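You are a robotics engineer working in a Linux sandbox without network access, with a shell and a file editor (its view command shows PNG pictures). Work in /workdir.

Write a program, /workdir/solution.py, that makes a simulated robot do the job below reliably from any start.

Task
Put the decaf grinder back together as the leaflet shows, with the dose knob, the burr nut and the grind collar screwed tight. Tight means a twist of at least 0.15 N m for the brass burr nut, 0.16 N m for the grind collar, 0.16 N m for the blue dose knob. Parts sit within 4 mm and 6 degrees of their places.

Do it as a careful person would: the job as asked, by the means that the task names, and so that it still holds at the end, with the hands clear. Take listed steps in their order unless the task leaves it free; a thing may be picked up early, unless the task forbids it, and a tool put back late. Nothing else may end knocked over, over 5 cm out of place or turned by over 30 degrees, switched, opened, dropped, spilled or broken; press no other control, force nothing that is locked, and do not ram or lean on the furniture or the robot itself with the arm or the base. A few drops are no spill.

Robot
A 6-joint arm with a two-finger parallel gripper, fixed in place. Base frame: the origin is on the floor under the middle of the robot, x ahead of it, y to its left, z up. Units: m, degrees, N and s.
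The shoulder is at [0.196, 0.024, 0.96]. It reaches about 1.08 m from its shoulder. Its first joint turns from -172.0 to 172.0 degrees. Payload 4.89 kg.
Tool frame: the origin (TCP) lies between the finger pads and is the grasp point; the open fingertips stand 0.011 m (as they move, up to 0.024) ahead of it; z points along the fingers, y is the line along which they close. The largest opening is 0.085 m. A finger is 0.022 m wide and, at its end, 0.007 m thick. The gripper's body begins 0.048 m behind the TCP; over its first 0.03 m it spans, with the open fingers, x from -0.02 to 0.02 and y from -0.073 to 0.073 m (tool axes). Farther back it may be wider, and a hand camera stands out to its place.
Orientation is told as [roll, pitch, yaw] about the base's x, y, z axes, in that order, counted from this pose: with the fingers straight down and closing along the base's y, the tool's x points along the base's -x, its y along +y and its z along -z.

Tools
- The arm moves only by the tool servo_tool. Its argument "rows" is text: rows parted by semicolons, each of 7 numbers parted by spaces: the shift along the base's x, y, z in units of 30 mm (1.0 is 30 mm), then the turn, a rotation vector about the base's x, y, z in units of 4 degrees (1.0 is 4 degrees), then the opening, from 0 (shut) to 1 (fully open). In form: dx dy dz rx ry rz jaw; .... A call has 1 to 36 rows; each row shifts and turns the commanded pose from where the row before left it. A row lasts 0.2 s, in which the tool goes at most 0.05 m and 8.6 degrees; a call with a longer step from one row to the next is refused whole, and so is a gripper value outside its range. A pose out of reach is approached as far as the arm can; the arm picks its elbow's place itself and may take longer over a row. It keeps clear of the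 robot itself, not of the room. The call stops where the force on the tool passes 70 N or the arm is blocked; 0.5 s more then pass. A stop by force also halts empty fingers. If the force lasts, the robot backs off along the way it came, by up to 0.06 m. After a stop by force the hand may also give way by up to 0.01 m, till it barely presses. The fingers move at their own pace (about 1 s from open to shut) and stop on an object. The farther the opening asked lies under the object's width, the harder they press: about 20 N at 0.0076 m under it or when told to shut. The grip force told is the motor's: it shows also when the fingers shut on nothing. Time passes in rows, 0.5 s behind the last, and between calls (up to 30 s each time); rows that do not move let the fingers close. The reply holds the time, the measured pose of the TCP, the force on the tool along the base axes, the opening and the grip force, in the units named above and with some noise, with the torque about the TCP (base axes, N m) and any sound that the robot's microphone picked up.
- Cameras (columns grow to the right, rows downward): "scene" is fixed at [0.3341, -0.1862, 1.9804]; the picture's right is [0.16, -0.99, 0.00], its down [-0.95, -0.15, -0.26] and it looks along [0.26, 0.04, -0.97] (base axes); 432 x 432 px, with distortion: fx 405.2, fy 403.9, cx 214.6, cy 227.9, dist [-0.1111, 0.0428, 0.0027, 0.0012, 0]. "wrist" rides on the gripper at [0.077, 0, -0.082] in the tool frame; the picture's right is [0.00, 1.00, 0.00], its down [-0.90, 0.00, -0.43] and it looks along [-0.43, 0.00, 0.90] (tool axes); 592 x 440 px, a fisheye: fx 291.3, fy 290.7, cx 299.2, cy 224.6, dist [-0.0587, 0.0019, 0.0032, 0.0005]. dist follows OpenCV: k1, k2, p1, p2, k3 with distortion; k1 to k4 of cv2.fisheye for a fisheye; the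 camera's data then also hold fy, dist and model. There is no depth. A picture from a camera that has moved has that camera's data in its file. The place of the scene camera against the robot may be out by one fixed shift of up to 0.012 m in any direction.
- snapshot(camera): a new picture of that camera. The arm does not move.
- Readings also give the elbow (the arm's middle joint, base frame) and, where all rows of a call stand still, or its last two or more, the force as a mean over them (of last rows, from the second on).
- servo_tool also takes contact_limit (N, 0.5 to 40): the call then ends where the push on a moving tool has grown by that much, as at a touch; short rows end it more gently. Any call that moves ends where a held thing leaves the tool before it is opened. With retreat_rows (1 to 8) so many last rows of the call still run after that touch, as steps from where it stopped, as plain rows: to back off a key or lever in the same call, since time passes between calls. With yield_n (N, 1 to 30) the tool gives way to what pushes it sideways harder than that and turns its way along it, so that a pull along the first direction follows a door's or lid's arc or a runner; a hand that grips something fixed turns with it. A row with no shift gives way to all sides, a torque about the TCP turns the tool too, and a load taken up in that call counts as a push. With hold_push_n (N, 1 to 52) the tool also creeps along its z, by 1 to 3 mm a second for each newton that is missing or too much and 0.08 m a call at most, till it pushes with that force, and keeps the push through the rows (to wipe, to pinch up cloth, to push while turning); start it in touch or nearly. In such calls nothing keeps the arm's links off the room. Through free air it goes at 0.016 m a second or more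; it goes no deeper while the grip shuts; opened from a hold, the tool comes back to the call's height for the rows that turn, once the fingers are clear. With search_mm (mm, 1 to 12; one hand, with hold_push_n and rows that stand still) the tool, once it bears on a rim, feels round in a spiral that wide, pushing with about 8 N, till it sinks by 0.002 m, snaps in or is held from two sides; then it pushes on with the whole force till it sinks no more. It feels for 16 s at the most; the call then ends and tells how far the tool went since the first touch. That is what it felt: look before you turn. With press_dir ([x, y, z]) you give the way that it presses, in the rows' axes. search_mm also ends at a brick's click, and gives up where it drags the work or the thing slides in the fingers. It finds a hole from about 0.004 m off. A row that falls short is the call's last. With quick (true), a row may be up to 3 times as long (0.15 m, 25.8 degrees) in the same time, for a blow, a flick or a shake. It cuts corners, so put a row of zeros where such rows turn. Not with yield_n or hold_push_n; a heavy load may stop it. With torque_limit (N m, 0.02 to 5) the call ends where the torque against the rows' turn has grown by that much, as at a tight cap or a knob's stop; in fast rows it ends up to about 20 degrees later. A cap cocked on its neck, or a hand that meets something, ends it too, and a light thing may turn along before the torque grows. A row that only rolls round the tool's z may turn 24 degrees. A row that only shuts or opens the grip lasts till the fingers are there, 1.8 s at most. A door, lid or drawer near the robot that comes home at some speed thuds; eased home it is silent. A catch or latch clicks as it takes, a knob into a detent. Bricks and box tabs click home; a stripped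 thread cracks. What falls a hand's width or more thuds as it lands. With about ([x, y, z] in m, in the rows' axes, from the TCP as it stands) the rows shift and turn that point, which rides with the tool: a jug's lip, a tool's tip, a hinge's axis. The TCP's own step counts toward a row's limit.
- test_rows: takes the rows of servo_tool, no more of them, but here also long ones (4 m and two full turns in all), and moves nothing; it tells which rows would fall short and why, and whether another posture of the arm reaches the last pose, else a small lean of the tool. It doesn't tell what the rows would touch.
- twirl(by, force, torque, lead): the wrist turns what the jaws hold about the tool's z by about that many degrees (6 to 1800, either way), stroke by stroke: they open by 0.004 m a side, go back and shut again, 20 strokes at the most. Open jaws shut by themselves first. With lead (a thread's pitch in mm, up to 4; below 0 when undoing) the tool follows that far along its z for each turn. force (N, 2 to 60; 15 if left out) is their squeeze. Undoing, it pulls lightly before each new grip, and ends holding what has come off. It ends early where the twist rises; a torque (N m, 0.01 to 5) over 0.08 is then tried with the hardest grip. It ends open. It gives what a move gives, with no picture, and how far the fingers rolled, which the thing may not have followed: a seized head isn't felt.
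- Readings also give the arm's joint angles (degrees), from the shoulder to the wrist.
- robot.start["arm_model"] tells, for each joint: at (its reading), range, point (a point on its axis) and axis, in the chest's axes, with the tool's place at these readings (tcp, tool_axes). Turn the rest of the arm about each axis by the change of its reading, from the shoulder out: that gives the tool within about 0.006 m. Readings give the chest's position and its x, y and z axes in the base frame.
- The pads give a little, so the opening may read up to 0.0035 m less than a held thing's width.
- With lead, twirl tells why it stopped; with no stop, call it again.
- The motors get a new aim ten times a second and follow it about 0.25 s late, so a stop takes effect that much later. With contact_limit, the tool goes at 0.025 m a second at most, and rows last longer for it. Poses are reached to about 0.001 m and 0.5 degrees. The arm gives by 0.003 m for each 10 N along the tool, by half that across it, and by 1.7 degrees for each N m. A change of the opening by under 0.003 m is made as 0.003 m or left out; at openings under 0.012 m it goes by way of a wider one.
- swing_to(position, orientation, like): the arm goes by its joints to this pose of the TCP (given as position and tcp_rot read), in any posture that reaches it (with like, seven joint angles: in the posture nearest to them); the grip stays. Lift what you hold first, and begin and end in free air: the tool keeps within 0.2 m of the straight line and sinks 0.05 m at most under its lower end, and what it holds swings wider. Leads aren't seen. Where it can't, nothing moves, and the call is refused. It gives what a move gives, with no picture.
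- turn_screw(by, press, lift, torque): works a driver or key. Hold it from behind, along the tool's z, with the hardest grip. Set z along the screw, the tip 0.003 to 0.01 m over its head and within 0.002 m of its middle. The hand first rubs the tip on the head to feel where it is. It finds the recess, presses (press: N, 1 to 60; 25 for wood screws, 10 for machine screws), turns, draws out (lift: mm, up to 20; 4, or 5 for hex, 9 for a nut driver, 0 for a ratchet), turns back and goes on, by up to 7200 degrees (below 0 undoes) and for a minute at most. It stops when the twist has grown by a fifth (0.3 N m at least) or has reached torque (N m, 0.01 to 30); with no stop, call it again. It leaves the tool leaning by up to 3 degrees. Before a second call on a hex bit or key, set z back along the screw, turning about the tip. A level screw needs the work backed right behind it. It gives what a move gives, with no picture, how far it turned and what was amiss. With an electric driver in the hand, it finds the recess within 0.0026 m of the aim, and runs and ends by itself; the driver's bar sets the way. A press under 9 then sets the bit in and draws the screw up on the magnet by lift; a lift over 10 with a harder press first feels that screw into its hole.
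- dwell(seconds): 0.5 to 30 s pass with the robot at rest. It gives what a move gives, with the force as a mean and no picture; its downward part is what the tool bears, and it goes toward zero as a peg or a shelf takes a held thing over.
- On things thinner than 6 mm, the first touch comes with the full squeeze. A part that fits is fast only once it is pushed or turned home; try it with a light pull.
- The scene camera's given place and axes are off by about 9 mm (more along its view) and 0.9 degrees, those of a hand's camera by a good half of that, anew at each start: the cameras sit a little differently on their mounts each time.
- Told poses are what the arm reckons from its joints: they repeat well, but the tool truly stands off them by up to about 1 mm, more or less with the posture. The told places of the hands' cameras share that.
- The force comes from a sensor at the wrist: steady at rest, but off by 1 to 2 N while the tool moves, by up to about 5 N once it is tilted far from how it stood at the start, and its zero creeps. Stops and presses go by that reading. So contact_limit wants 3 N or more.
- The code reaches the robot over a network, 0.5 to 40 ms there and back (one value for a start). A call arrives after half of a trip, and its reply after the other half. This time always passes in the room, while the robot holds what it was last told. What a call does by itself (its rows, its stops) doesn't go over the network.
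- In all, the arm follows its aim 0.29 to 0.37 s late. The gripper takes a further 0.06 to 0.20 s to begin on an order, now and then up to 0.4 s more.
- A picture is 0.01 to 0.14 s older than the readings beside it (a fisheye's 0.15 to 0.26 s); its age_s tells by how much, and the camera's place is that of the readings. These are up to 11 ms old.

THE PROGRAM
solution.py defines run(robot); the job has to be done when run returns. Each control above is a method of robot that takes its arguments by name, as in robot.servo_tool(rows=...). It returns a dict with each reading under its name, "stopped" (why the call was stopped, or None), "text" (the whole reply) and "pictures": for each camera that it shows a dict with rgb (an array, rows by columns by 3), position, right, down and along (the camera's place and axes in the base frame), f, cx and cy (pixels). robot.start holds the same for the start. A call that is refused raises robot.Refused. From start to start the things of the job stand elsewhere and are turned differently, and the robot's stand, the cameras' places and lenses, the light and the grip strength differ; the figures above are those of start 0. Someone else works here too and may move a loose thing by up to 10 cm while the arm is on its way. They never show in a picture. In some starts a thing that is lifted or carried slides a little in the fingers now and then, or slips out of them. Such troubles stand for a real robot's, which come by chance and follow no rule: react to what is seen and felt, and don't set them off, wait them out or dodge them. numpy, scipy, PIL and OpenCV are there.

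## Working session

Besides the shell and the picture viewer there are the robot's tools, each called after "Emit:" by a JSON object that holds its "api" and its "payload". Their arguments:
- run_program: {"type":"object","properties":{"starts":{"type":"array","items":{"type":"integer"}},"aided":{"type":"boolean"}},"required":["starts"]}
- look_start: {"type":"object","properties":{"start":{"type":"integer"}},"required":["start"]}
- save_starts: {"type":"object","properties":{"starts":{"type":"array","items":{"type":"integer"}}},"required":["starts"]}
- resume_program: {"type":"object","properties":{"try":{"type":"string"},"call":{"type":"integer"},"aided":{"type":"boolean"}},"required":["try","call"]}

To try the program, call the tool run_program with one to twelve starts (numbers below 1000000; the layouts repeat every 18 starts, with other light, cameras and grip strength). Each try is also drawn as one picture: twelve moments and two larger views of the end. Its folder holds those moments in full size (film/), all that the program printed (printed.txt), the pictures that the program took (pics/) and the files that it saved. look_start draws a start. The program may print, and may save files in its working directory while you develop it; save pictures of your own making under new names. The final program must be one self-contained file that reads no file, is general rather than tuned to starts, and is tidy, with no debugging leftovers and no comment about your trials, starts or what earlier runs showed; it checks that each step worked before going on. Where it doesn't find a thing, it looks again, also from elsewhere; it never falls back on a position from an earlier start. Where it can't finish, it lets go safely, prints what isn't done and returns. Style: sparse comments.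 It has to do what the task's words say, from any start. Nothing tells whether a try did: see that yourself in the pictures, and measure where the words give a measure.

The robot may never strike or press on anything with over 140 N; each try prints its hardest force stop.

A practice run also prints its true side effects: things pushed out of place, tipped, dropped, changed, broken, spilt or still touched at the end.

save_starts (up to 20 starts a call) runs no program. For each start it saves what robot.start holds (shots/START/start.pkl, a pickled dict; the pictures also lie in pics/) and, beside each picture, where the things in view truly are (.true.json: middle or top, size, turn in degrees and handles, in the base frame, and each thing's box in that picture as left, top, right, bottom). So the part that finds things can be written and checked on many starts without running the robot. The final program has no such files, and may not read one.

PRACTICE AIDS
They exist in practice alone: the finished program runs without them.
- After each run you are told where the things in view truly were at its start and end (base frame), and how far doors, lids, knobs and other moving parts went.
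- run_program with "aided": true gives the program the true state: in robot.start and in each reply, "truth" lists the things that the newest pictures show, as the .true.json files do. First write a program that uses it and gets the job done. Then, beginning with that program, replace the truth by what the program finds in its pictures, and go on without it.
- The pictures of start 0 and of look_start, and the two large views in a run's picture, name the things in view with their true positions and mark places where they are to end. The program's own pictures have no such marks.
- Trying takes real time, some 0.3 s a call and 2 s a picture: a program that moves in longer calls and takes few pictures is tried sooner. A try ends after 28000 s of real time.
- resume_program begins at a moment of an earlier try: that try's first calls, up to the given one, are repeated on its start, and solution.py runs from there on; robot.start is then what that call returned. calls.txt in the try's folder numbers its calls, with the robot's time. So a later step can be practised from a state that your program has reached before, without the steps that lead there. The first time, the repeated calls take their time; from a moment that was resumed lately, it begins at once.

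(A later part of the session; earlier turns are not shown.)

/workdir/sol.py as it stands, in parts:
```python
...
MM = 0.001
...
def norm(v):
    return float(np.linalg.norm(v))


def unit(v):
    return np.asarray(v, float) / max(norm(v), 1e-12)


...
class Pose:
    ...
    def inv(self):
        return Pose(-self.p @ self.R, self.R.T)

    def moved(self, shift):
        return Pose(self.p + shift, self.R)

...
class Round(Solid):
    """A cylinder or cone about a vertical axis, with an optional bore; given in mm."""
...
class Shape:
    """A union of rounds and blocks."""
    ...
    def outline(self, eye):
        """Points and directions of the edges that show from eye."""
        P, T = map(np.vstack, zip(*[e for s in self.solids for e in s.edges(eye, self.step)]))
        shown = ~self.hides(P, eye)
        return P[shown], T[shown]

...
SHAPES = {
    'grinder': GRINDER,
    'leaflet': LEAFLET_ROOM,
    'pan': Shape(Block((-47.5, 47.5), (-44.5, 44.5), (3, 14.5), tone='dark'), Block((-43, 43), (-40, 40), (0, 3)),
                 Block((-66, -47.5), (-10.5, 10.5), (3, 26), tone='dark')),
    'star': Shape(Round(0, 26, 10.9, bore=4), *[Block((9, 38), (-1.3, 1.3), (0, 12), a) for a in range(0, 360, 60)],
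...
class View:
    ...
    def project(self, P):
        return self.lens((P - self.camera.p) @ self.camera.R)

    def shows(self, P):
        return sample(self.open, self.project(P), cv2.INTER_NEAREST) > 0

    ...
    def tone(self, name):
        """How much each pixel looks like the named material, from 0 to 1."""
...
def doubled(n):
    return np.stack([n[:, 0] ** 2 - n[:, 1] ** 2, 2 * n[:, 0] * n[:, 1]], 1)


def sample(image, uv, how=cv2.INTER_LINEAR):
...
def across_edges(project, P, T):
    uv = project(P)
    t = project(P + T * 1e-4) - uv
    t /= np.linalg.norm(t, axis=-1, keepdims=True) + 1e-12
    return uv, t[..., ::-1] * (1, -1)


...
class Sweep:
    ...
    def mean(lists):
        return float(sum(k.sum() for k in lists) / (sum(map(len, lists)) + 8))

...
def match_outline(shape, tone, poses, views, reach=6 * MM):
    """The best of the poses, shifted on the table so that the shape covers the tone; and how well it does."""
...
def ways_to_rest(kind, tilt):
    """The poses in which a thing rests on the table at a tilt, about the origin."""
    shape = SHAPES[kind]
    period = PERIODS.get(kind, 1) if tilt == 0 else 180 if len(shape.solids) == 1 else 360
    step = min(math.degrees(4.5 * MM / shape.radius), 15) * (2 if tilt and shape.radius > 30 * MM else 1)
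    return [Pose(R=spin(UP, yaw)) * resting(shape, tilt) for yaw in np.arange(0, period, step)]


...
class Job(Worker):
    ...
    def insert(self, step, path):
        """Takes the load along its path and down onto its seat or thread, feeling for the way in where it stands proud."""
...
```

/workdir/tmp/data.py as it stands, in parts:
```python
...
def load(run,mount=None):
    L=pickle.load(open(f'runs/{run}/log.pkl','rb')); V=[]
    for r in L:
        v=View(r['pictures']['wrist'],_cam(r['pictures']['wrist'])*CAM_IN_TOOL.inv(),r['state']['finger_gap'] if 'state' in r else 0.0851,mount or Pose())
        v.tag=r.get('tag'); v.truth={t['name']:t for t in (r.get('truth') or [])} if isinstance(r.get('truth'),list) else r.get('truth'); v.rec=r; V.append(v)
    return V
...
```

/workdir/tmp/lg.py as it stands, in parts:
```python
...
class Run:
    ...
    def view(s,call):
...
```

View /workdir/tmp/o.png

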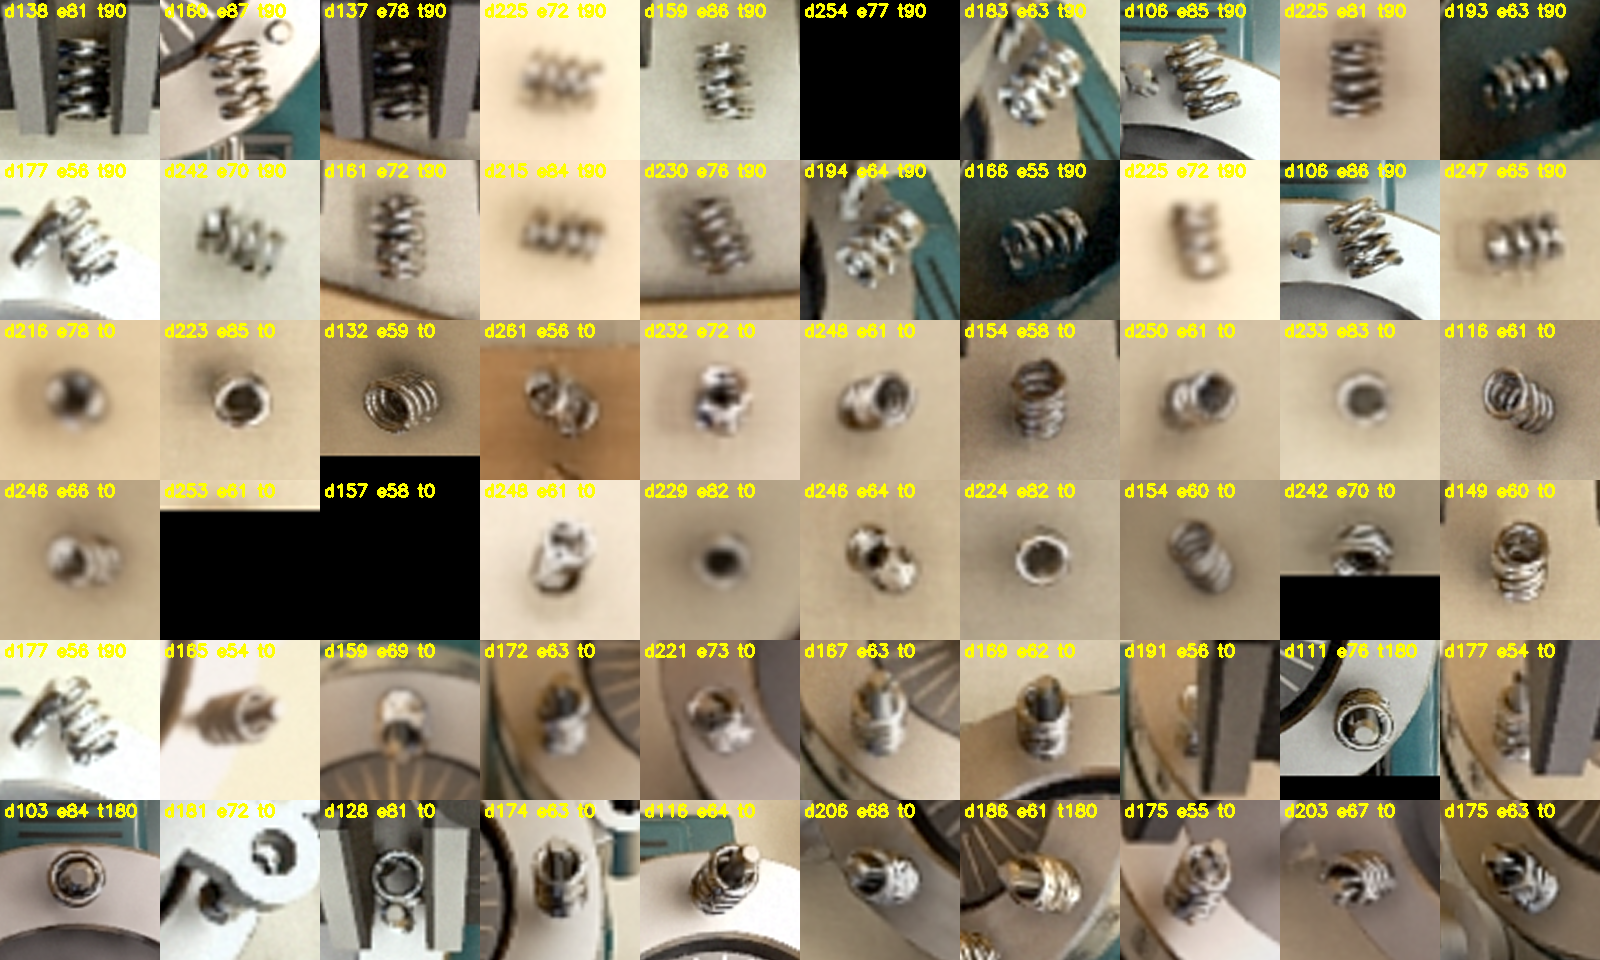

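```bash
cd /workdir && cat > tmp/s5.py <<'EOF'
import sys; sys.path.insert(0,'tmp')
from n1 import *
S=pickle.load(open('tmp/springs.pkl','rb'))
runs={}
def coil(r0,r1_,h=16,n=4): return Shape(*[Round(k*h/n,(k+1)*h/n,r1_,bore=r0,tone='coil') for k in range(n)],step=1)
def pattern(shape,pose,v):
    P,T=shape.outline(pose.inv()(v.camera.p)); k=abs(T[:,2])<0.5
    uv,across=across_edges(lambda Q:v.project(pose(Q)),P[k],T[k])
    return float((sample(v.grain,uv)*doubled(across)).sum(1).mean())
C=coil(3.2,5.5)
out=[]
for d,c,t in S:
    R=runs.setdefault(d,None) or Run(d); runs[d]=R
    v=R.view(c); p=np.array(t['centre']); dd=v.camera.p-p
    if not v.shows(p+np.array([[.012,0,0],[-.012,0,0],[0,.012,0],[0,-.012,0]])).all() or p[2]>0.8 or v.gap<0.014: continue
    lying=45<t.get('tilt',0)<135; floor=p[2]-(0.006 if lying else 0.008)-0.0005
    res=[]
    for tilt in (0,90):
        spot=Pose((*p[:2],floor))
        best=None
        for k in ways_to_rest('spring',tilt):
            s,pose=match_outline(SHAPES['spring'],'coil',[spot*k],[v]); q=pattern(C,pose,v)
            if best is None or s+0.3*q>best[0]+0.3*best[1]: best=(s,q)
        res+=best
    out.append((norm(dd),math.degrees(math.asin(unit(dd)[2])),lying,*res))
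out=np.array(out); np.save('tmp/s5.npy',out)
for lo,hi in ((0,.18),(.18,.27)):
  for e0,e1 in ((50,65),(65,78),(78,91)):
    for ly in (0,1):
        o=out[(out[:,0]>lo)&(out[:,0]<hi)&(out[:,1]>e0)&(out[:,1]<e1)&(out[:,2]==ly)]
        if len(o):
            sg=1-2*ly; db=sg*(o[:,3]-o[:,5]); dp=sg*(o[:,4]-o[:,6])
            print(f'd<{hi} el{e0}-{e1} lying {ly} n {len(o):3d} blob margin {np.round(np.percentile(db,[0,10,50]),2)} pattern margin {np.round(np.percentile(dp,[0,10,50]),2)} true pattern {np.round(np.percentile(o[:,6 if ly else 4],[0,10,50]),2)}')
EOF
time python3 tmp/s5.py
```

```text
d<0.18 el50-65 lying 0 n  69 blob margin [-0.01  0.    0.03] pattern margin [-0.05  0.04  0.13] true pattern [0.13 0.21 0.28]
d<0.18 el50-65 lying 1 n   2 blob margin [0.   0.01 0.04] pattern margin [0.07 0.09 0.16] true pattern [0.28 0.29 0.3 ]
d<0.18 el65-78 lying 0 n  20 blob margin [-0.03  0.    0.07] pattern margin [-0.    0.07  0.19] true pattern [0.2  0.23 0.34]
d<0.18 el65-78 lying 1 n   2 blob margin [0.08 0.08 0.09] pattern margin [-0.07 -0.06 -0.03] true pattern [0.08 0.09 0.15]
d<0.18 el78-91 lying 0 n  10 blob margin [-0.08  0.    0.1 ] pattern margin [0.25 0.27 0.47] true pattern [0.39 0.4  0.64]
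d<0.18 el78-91 lying 1 n   3 blob margin [0.17 0.17 0.2 ] pattern margin [-0.32 -0.27 -0.1 ] true pattern [-0.14 -0.09  0.09]
d<0.27 el50-65 lying 0 n  33 blob margin [-0.13 -0.03 -0.01] pattern margin [-0.13 -0.08  0.05] true pattern [0.04 0.16 0.23]
d<0.27 el50-65 lying 1 n   2 blob margin [0.06 0.07 0.1 ] pattern margin [0.07 0.07 0.07] true pattern [0.16 0.17 0.17]
d<0.27 el65-78 lying 0 n  80 blob margin [-0.07 -0.03  0.01] pattern margin [-0.15  0.01  0.13] true pattern [-0.12  0.14  0.29]
d<0.27 el65-78 lying 1 n   8 blob margin [0.08 0.08 0.14] pattern margin [-0.34 -0.27 -0.15] true pattern [-0.03 -0.02  0.03]
d<0.27 el78-91 lying 0 n  55 blob margin [-0.12 -0.05  0.01] pattern margin [0.03 0.14 0.3 ] true pattern [0.13 0.29 0.45]
d<0.27 el78-91 lying 1 n   7 blob margin [0.1  0.11 0.15] pattern margin [-0.21 -0.14 -0.01] true pattern [-0.06 -0.04  0.13]
real	0m36.198s
user	0m34.208s
sys	0m1.927s
```

```bash
cd /workdir && cat > tmp/s6.py <<'EOF'
import sys; sys.path.insert(0,'tmp')
from n1 import *
S=pickle.load(open('tmp/springs.pkl','rb'))
runs={}
def cover_score(shape,tone,poses,v,grow,blur,reach=6*MM):
    steps = np.arange(-reach, reach, reach / 12)
    shifts = np.stack(np.meshgrid(steps, steps, [0]), -1).reshape(-1, 3)
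    best=-1,None
    for pose in poses:
        middle = pose(shape.middle)
        half = int(1.6 * shape.radius * v.focal[0] / norm(middle - v.camera.p)) + 4
        centre, uv = v.project(middle), v.project(middle + shifts)
        fine = np.zeros((8 * half + 4,) * 2, np.uint8)
        for solid in shape.solids:
            Q = v.project(pose(solid.hull))
            cv2.fillConvexPoly(fine, cv2.convexHull(np.int32(np.round((Q - centre + half) * 4 + 1.5))), 255)
        if grow: fine=cv2.dilate(fine,cv2.getStructuringElement(cv2.MORPH_ELLIPSE,(2*grow+1,)*2))
        cover = cv2.GaussianBlur(np.float32(cv2.resize(fine, None, fx=0.25, fy=0.25, interpolation=cv2.INTER_AREA)),(0, 0), blur)
        slack = int(abs(uv - centre).max()) + 2
        patch = cv2.getRectSubPix(v.tone(tone) * v.open, (2 * (half + slack) + 1,) * 2, tuple(centre))
        sc=sample(cv2.matchTemplate(patch, cover, cv2.TM_CCOEFF_NORMED), uv - centre + slack, cv2.INTER_CUBIC)
        if sc.max()>best[0]: best=sc.max(),pose.moved(shifts[sc.argmax()])
    return best
V=[]
for d,c,t in S:
    R=runs.setdefault(d,None) or Run(d); runs[d]=R
    e=R.views[c]; p=np.array(t['centre']); dd=np.array(e['picture']['position'])-p
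    if p[2]>0.8 or e['gap']<0.014 or unit(dd)[2]<0.9: continue
    v=R.view(c)
    if not v.shows(p+np.array([[.012,0,0],[-.012,0,0],[0,.012,0],[0,-.012,0]])).all(): continue
    v.tone('coil'); v.soft=v.rgb=None
    V.append((v,p,45<t.get('tilt',0)<135,norm(dd)))
print(len(V))
for r,grow,blur in ((5.2,0,1.8),(5.2,4,1.8),(5.2,6,1.8),(5.8,0,1.8),(5.8,4,1.8),(5.8,4,1.2),(6.4,2,1.8)):
    sh=Shape(Round(0,16,r,tone='coil'),step=1); SHAPES['spring']=sh; out=[]
    for v,p,lying,d in V:
        spot=Pose((*p[:2],p[2]-(0.006 if lying else 0.008)-0.0005))
        a,b=[cover_score(sh,'coil',[spot*k for k in ways_to_rest('spring',t)],v,grow,blur)[0] for t in (0,90)]
        out.append((d,lying,(a-b)*(1-2*lying),b if lying else a))
    o=np.array(out); print(r,grow,blur,*[f'| {"near" if n else "far"} {"ly" if l else "st"} {np.round(np.percentile(o[((o[:,0]<.18)==n)&(o[:,1]==l),2],[0,10,50]),2)} {np.median(o[((o[:,0]<.18)==n)&(o[:,1]==l),3]):.2f}' for n in (1,0) for l in (0,1)])
EOF
time python3 tmp/s6.py
```

```text
187
5.2 0 1.8 | near st [-0.08 -0.01  0.06] 0.94 | near ly [0.1  0.1  0.18] 0.96 | far st [-0.13 -0.05  0.  ] 0.94 | far ly [0.07 0.09 0.16] 0.95
5.2 4 1.8 | near st [-0.02  0.01  0.09] 0.95 | near ly [0.07 0.07 0.13] 0.97 | far st [-0.1  -0.    0.05] 0.96 | far ly [0.04 0.05 0.14] 0.97
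5.2 6 1.8 | near st [-0.02  0.01  0.1 ] 0.95 | near ly [0.05 0.06 0.1 ] 0.97 | far st [-0.07  0.02  0.07] 0.97 | far ly [0.02 0.03 0.12] 0.97
5.8 0 1.8 | near st [-0.03  0.02  0.08] 0.95 | near ly [0.06 0.07 0.12] 0.98 | far st [-0.1  -0.02  0.02] 0.96 | far ly [0.06 0.06 0.14] 0.95
5.8 4 1.8 | near st [-0.01  0.02  0.1 ] 0.93 | near ly [0.03 0.04 0.07] 0.97 | far st [-0.07  0.01  0.06] 0.97 | far ly [0.01 0.02 0.1 ] 0.97
5.8 4 1.2 | near st [-0.01  0.03  0.1 ] 0.92 | near ly [0.03 0.04 0.08] 0.96 | far st [-0.08  0.02  0.07] 0.96 | far ly [0.01 0.03 0.12] 0.96
6.4 2 1.8 | near st [-0.02  0.03  0.08] 0.90 | near ly [0.01 0.02 0.05] 0.95 | far st [-0.06  0.01  0.05] 0.96 | far ly [0.   0.01 0.09] 0.96
real	0m26.783s
user	0m25.419s
sys	0m1.553s
```

```bash
cd /workdir && cp -r src tmp/src_run012 && cat tmp/e1.py && cat tmp/mock.py && cat tmp/n3.py | head -40
```

```text
exec(open('tmp/data.py').read())
out=pickle.load(open('tmp/cals.pkl','rb'))
ALL=[k for g in BY_SIZE for k in g if k!='spring']+['spring 1','spring 2','spring 3']
_ex=Scene.examine; EX=[]
def ex(self,kind,pose,views):
    r=_ex(self,kind,pose,views); EX.append((kind,)+r); return r
Scene.examine=ex
res={}
for run,(g,m) in out.items():
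    if sys.argv[1:] and not any(run.endswith('t'+a) for a in sys.argv[1:]): continue
    V=load(run,m); TP=true_poses(V); V=[v for v in V if v.tag!='over']
    sc=Scene(g); t0=time.time(); EX.clear()
    for v in V: v.find_white(sc.tabletop)
    sc.find(ALL,V); o=''
    for n in ALL:
        t=sc.things.get(n)
        if t is None: o+=f' {n}:MISSING'; continue
        d,q,tt=min([(norm((np.array(tt['centre'])-t.centre if tt['tilt'] or t.pose.tilt>5 else q.p-t.pose.p)[:2]),q,tt) for k,q,tt in TP if k==t.kind] or [(9,t.pose,{'tilt':0})],key=lambda a:a[0])
        f=max([s for k,s,p in EX if k==t.kind and not any(k==kk and norm((p(t.shape.middle)-tt['centre'])[:2])<0.025 for kk,_,tt in TP)] or [0])
        o+=f' {n[:3]+n[-1]}:{t.score:.2f}/{f:.2f}'+(f' d{d*1000:.0f}' if 9>d>0.002 else '')+(f' z{(t.pose.p[2]-q.p[2])*1000:.0f}' if abs(t.pose.p[2]-q.p[2])>0.0025 and not tt['tilt'] else '')+(f' T{t.pose.tilt:.0f}' if abs(t.pose.tilt-tt['tilt'])>5 else '')
    print(run,round(time.time()-t0),o); res[run]={n:(t.kind,t.pose.p,t.pose.R) for n,t in sc.things.items()}
pickle.dump(res,open('tmp/scenes%s.pkl'%''.join(sys.argv[1:]),'wb'))
import sys,pickle,time,copy,random; sys.path.insert(0,'.')
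import sol; from sol import *
res={**pickle.load(open('tmp/scenes161502.pkl','rb')),**pickle.load(open('tmp/scenes345789.pkl','rb'))}
S0=pickle.load(open('shots/0/start.pkl','rb'))
CAM=Pose(S0['position'],FINGERS_DOWN).inv()*told_camera(S0['pictures']['wrist'])
class Mock:
    class Refused(Exception): pass
    def __init__(s,run,slip):
        s.g=Pose(*res[run]['grinder'][1:]); s.sc=Scene(s.g); s.pl=Planner(s.sc); s.slip=slip
        for n,(k,p,R) in res[run].items():
            if k not in('leaflet','grinder'):
                t=Thing(k,Pose(p,R))
                if k=='spring' and t.pose.tilt>20 and not(run.endswith('t0') and n=='spring 3'): t=Thing(k,Pose((*t.centre[:2],s.sc.floor(t.centre)),s.g.R))
                s.sc.things[n]=t
        s.pose=Pose(S0['position'],FINGERS_DOWN); s.gap=0.085; s.t=0; s.held=None; s.start={**S0}; s.bad={}; s.trace=[]; s.carry=0; s.twirled=0; s.pics=0
    def reading(s,stopped=None,**k):
        return dict(time_s=s.t,position=list(s.pose.p),tcp_rot=list(Rotation.from_matrix(s.pose.R@FINGERS_DOWN).as_euler('xyz',degrees=True)),finger_gap=s.gap,stopped=stopped,text='',**k)
    def snapshot(s,camera):
        c=s.pose*CAM; s.pics+=1; return dict(pictures={'wrist':{**S0['pictures']['wrist'],'position':c.p,'right':c.R[:,0],'down':c.R[:,1],'along':c.R[:,2]}})
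    def letgo(s):
        n,l=s.held; s.sc.things[n]=Thing(l.kind,s.pose*l.pose); s.held=None
    def twirl(s,by,force,torque=None,lead=0):
        assert 6<=abs(by)<=1800
        st=[k for k in STEPS if k.name==s.held[0]][0]; r=min(by,st.turns*360-s.twirled); s.twirled+=r; s.pose=lifted(s.pose,-r/360*lead*MM); s.t+=r/360*25
        return s.reading('the twist at the wrist rose to the torque asked for' if r<by else None,**{'fingers rolled':r})
    def servo_tool(s,rows,contact_limit=None,**k):
        rows=[np.array(r.split(),float) for r in rows.split(';')]; assert len(rows)<=36
        for r in rows:
            assert norm(r[:3])*0.03<=0.0501 and norm(r[3:6])*4<=8.6,r
            s.t+=max(0.2,norm(r[:3])*0.03/0.025 if contact_limit else 0)
            s.pose=Pose(s.pose.p+r[:3]*0.03,Rotation.from_rotvec(r[3:6]*4,degrees=True).as_matrix()@s.pose.R)
            want=r[6]*0.085
            if s.held and want>s.gap+0.002: s.letgo()
            if not s.held:
                s.gap=want
                if want==0:
                    n=min((n for n,t in s.sc.things.items() if t.kind in HOLDS),key=lambda n:s.sc.things[n].distance(s.pose(vec(0,0,0.018))[None])[0])
                    t=s.sc.things[n]
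                    if t.distance(s.pose(vec(0,0,0.018))[None])[0]<HOLDS[t.kind].width/2+0.002:
                        s.held=(n,Thing(t.kind,s.pose.inv()*t.pose)); del s.sc.things[n]; s.gap=HOLDS[t.kind].width+0.0005; s.carry=0; s.twirled=0; s.t+=1; s.doom=random.uniform(3,40) if random.random()<s.slip else 1e9
            if not Posture(s.pose).sound: s.bad['unsound',s.held and s.held[0]]=round(Posture(s.pose).twist),round(Posture(s.pose).span,3)
            if not contact_limit and norm(r[:3])>0:
                d,h=s.pl.gaps(s.pose,s.gap,load=s.held and s.held[1])
                for n,x in {**d,'table':h}.items():
                    if x<0.0 and n!='leaflet': s.bad[n,s.held and s.held[0]]=min(s.bad.get((n,s.held and s.held[0]),9),round(x*1000,1))
            if s.held:
                n,l=s.held; p=s.pose*l.pose; low=p(l.shape.corners)[:,2].min(); s.trace.append((n,s.g.inv()(p(l.shape.middle)),low-s.sc.table)); s.carry+=1
                st=[k for k in STEPS if k.name==n][0]; seat=s.g(st.seat); near=norm((p.p-seat)[:2])<0.01
                if s.carry>s.doom:
                    tilt=random.choice((0,*TILTS.get(l.kind,()))); s.held=None; s.gap=0
                    for k in range(999):
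                        c=p(l.shape.middle)+vec(random.gauss(0,0.01+k*0.001),random.gauss(0,0.01+k*0.001))
                        t=Thing(l.kind,Pose((*c[:2],s.sc.floor(c)),spin(UP,random.uniform(0,360)))*resting(l.shape,tilt)); P=t.pose(t.shape.skin)+0.002*UP
                        if min(s.sc.distances(P,np.zeros(len(P)),['leaflet']).values(),default=1)>0.001 and s.g.inv()(c)[0]>-0.28: break
                    s.sc.things[n]=t; s.last=(n,tilt,np.round(s.g.inv()(t.centre)*1000).tolist(),{k:round(float(v)*1000) for k,v in s.sc.distances(P,np.zeros(len(P)),['leaflet',n],0.05).items() if v<0.05})
                    print('   mock slip',n,tilt); return s.reading('the held thing left the tool')
                floor=seat[2]+st.thread if near else s.sc.table
                if contact_limit and low<floor: s.pose=lifted(s.pose,floor-low); return s.reading('contact')
        s.t+=0.6
        return s.reading()
def play(run,slip=0):
    m=Mock(run,slip)
    def register(self): self.scene=Scene(m.g); self.planner=Planner(self.scene); self.hand.move(Pose((0.62,-0.12,1.2),tool_axes(0))); return []
    def find(self,names,views,*a,**k):
        for n in names:
            if n not in self.things and n in m.sc.things: self.things[n]=Thing(m.sc.things[n].kind,m.sc.things[n].pose); self.things[n].score=1
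    Worker.register=register; Scene.find=find; Scene.examine=lambda self,k,p,v,*a:next(((0.8,t.pose) for t in m.sc.things.values() if t.kind==k and norm(t.centre-p(t.shape.middle))<0.008),(0.0,p))
    sol.refine=lambda sh,p,v,r=None:p; sol.likeness=lambda sh,p,v,*a:0.8*any(t.shape is sh and norm(t.pose.p-p.p)<0.008 for t in m.sc.things.values()); sol.sag=lambda sh,p,*a:p; sol.match_outline=lambda sh,t,ps,v,reach=0:(sol.likeness(sh,ps[0],v),ps[0])
    t0=time.time(); sol.run(m); print(run,'cpu',round(time.time()-t0),'sim',round(m.t),'pics',m.pics,m.bad,getattr(m,'last',''))
    return m
def draw(m,run):
    im=np.full((760,1260,3),255,np.uint8); f=lambda p:(int(630-p[1]*1000),int(430-p[0]*1000))
    for n,(k,p,R) in res[run].items():
        for so in SHAPES[k].solids: cv2.fillConvexPoly(im,cv2.convexHull(np.int32([f(q) for q in m.g.inv()(Pose(p,R)(so.hull))])),(200,200,200))
    for (n,p,h),(n2,q,h2) in zip(m.trace,m.trace[1:]):
        if n==n2: c=min(1,max(h,h2)/0.15); cv2.line(im,f(p),f(q),(0,int(200*(1-c)),int(255*c)),2)
        else: cv2.putText(im,n2,f(q),0,0.5,(255,0,0))
    return im
if __name__=='__main__':
    ims=[]
    for run in res:
        if any(run.endswith('t'+a) for a in sys.argv[2:]): ims.append(draw(play(run,float(sys.argv[1])),run))
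    sys.path.insert(0,'tmp'); from mont import mont; mont(ims,2,'tmp/a.png' if sys.argv[2]=='0' else 'tmp/b.png',0.7)
import sys; sys.path.insert(0,'tmp')
from n1 import *
res=collections.defaultdict(list); rng=np.random.default_rng(0)
for n in sys.argv[1:]:
    R=Run(n); cnt=collections.Counter()
    for e in R.notes:
        w=e['words']
        if w[0] in('sight','seen') and kind_of(w[1])!='spring' and e['call'] in R.views:
            cnt[w]+=1
            if cnt[w]>2: continue
            kind=kind_of(w[1]); v=R.view(e['call']); sc=R.scene(e['call']); pose=Pose(*e['values']['old']); sc.things[w[1]]=Thing(kind,pose)
            t=R.true(e['call'],kind)
            if not t or norm(np.array(t[0]['centre'])-sc.things[w[1]].centre)>0.02: continue
            sc.unmask(v,w[1]); sh=SHAPES[kind]; p=refine(sh,pose,[v])
            neg=[]
            if w[0]=='sight':
                for d in (0.015,0.03,0.06):
                    q=pose.moved(toward(rng.uniform(0,360))*d); q=refine(sh,q,[v])
                    if norm(q.p-p.p)>0.003: neg.append((likeness(sh,q,[v]),likeness(sh,q,[v],0.6),likeness(sh,q,[v],1)))
            res[w[0],kind].append((likeness(sh,p,[v]),likeness(sh,p,[v],0.6),likeness(sh,p,[v],1),*np.max(neg or [(0,0,0)],axis=0),norm(p.p-pose.p)*1000))
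for k,r in sorted(res.items()):
    r=np.array(r); print(k,len(r),'min',r[:,:3].min(0).round(2),'med',np.median(r[:,:3],0).round(2),'neg max',r[:,3:6].max(0).round(2),'shift',r[:,6].max().round(1))
```

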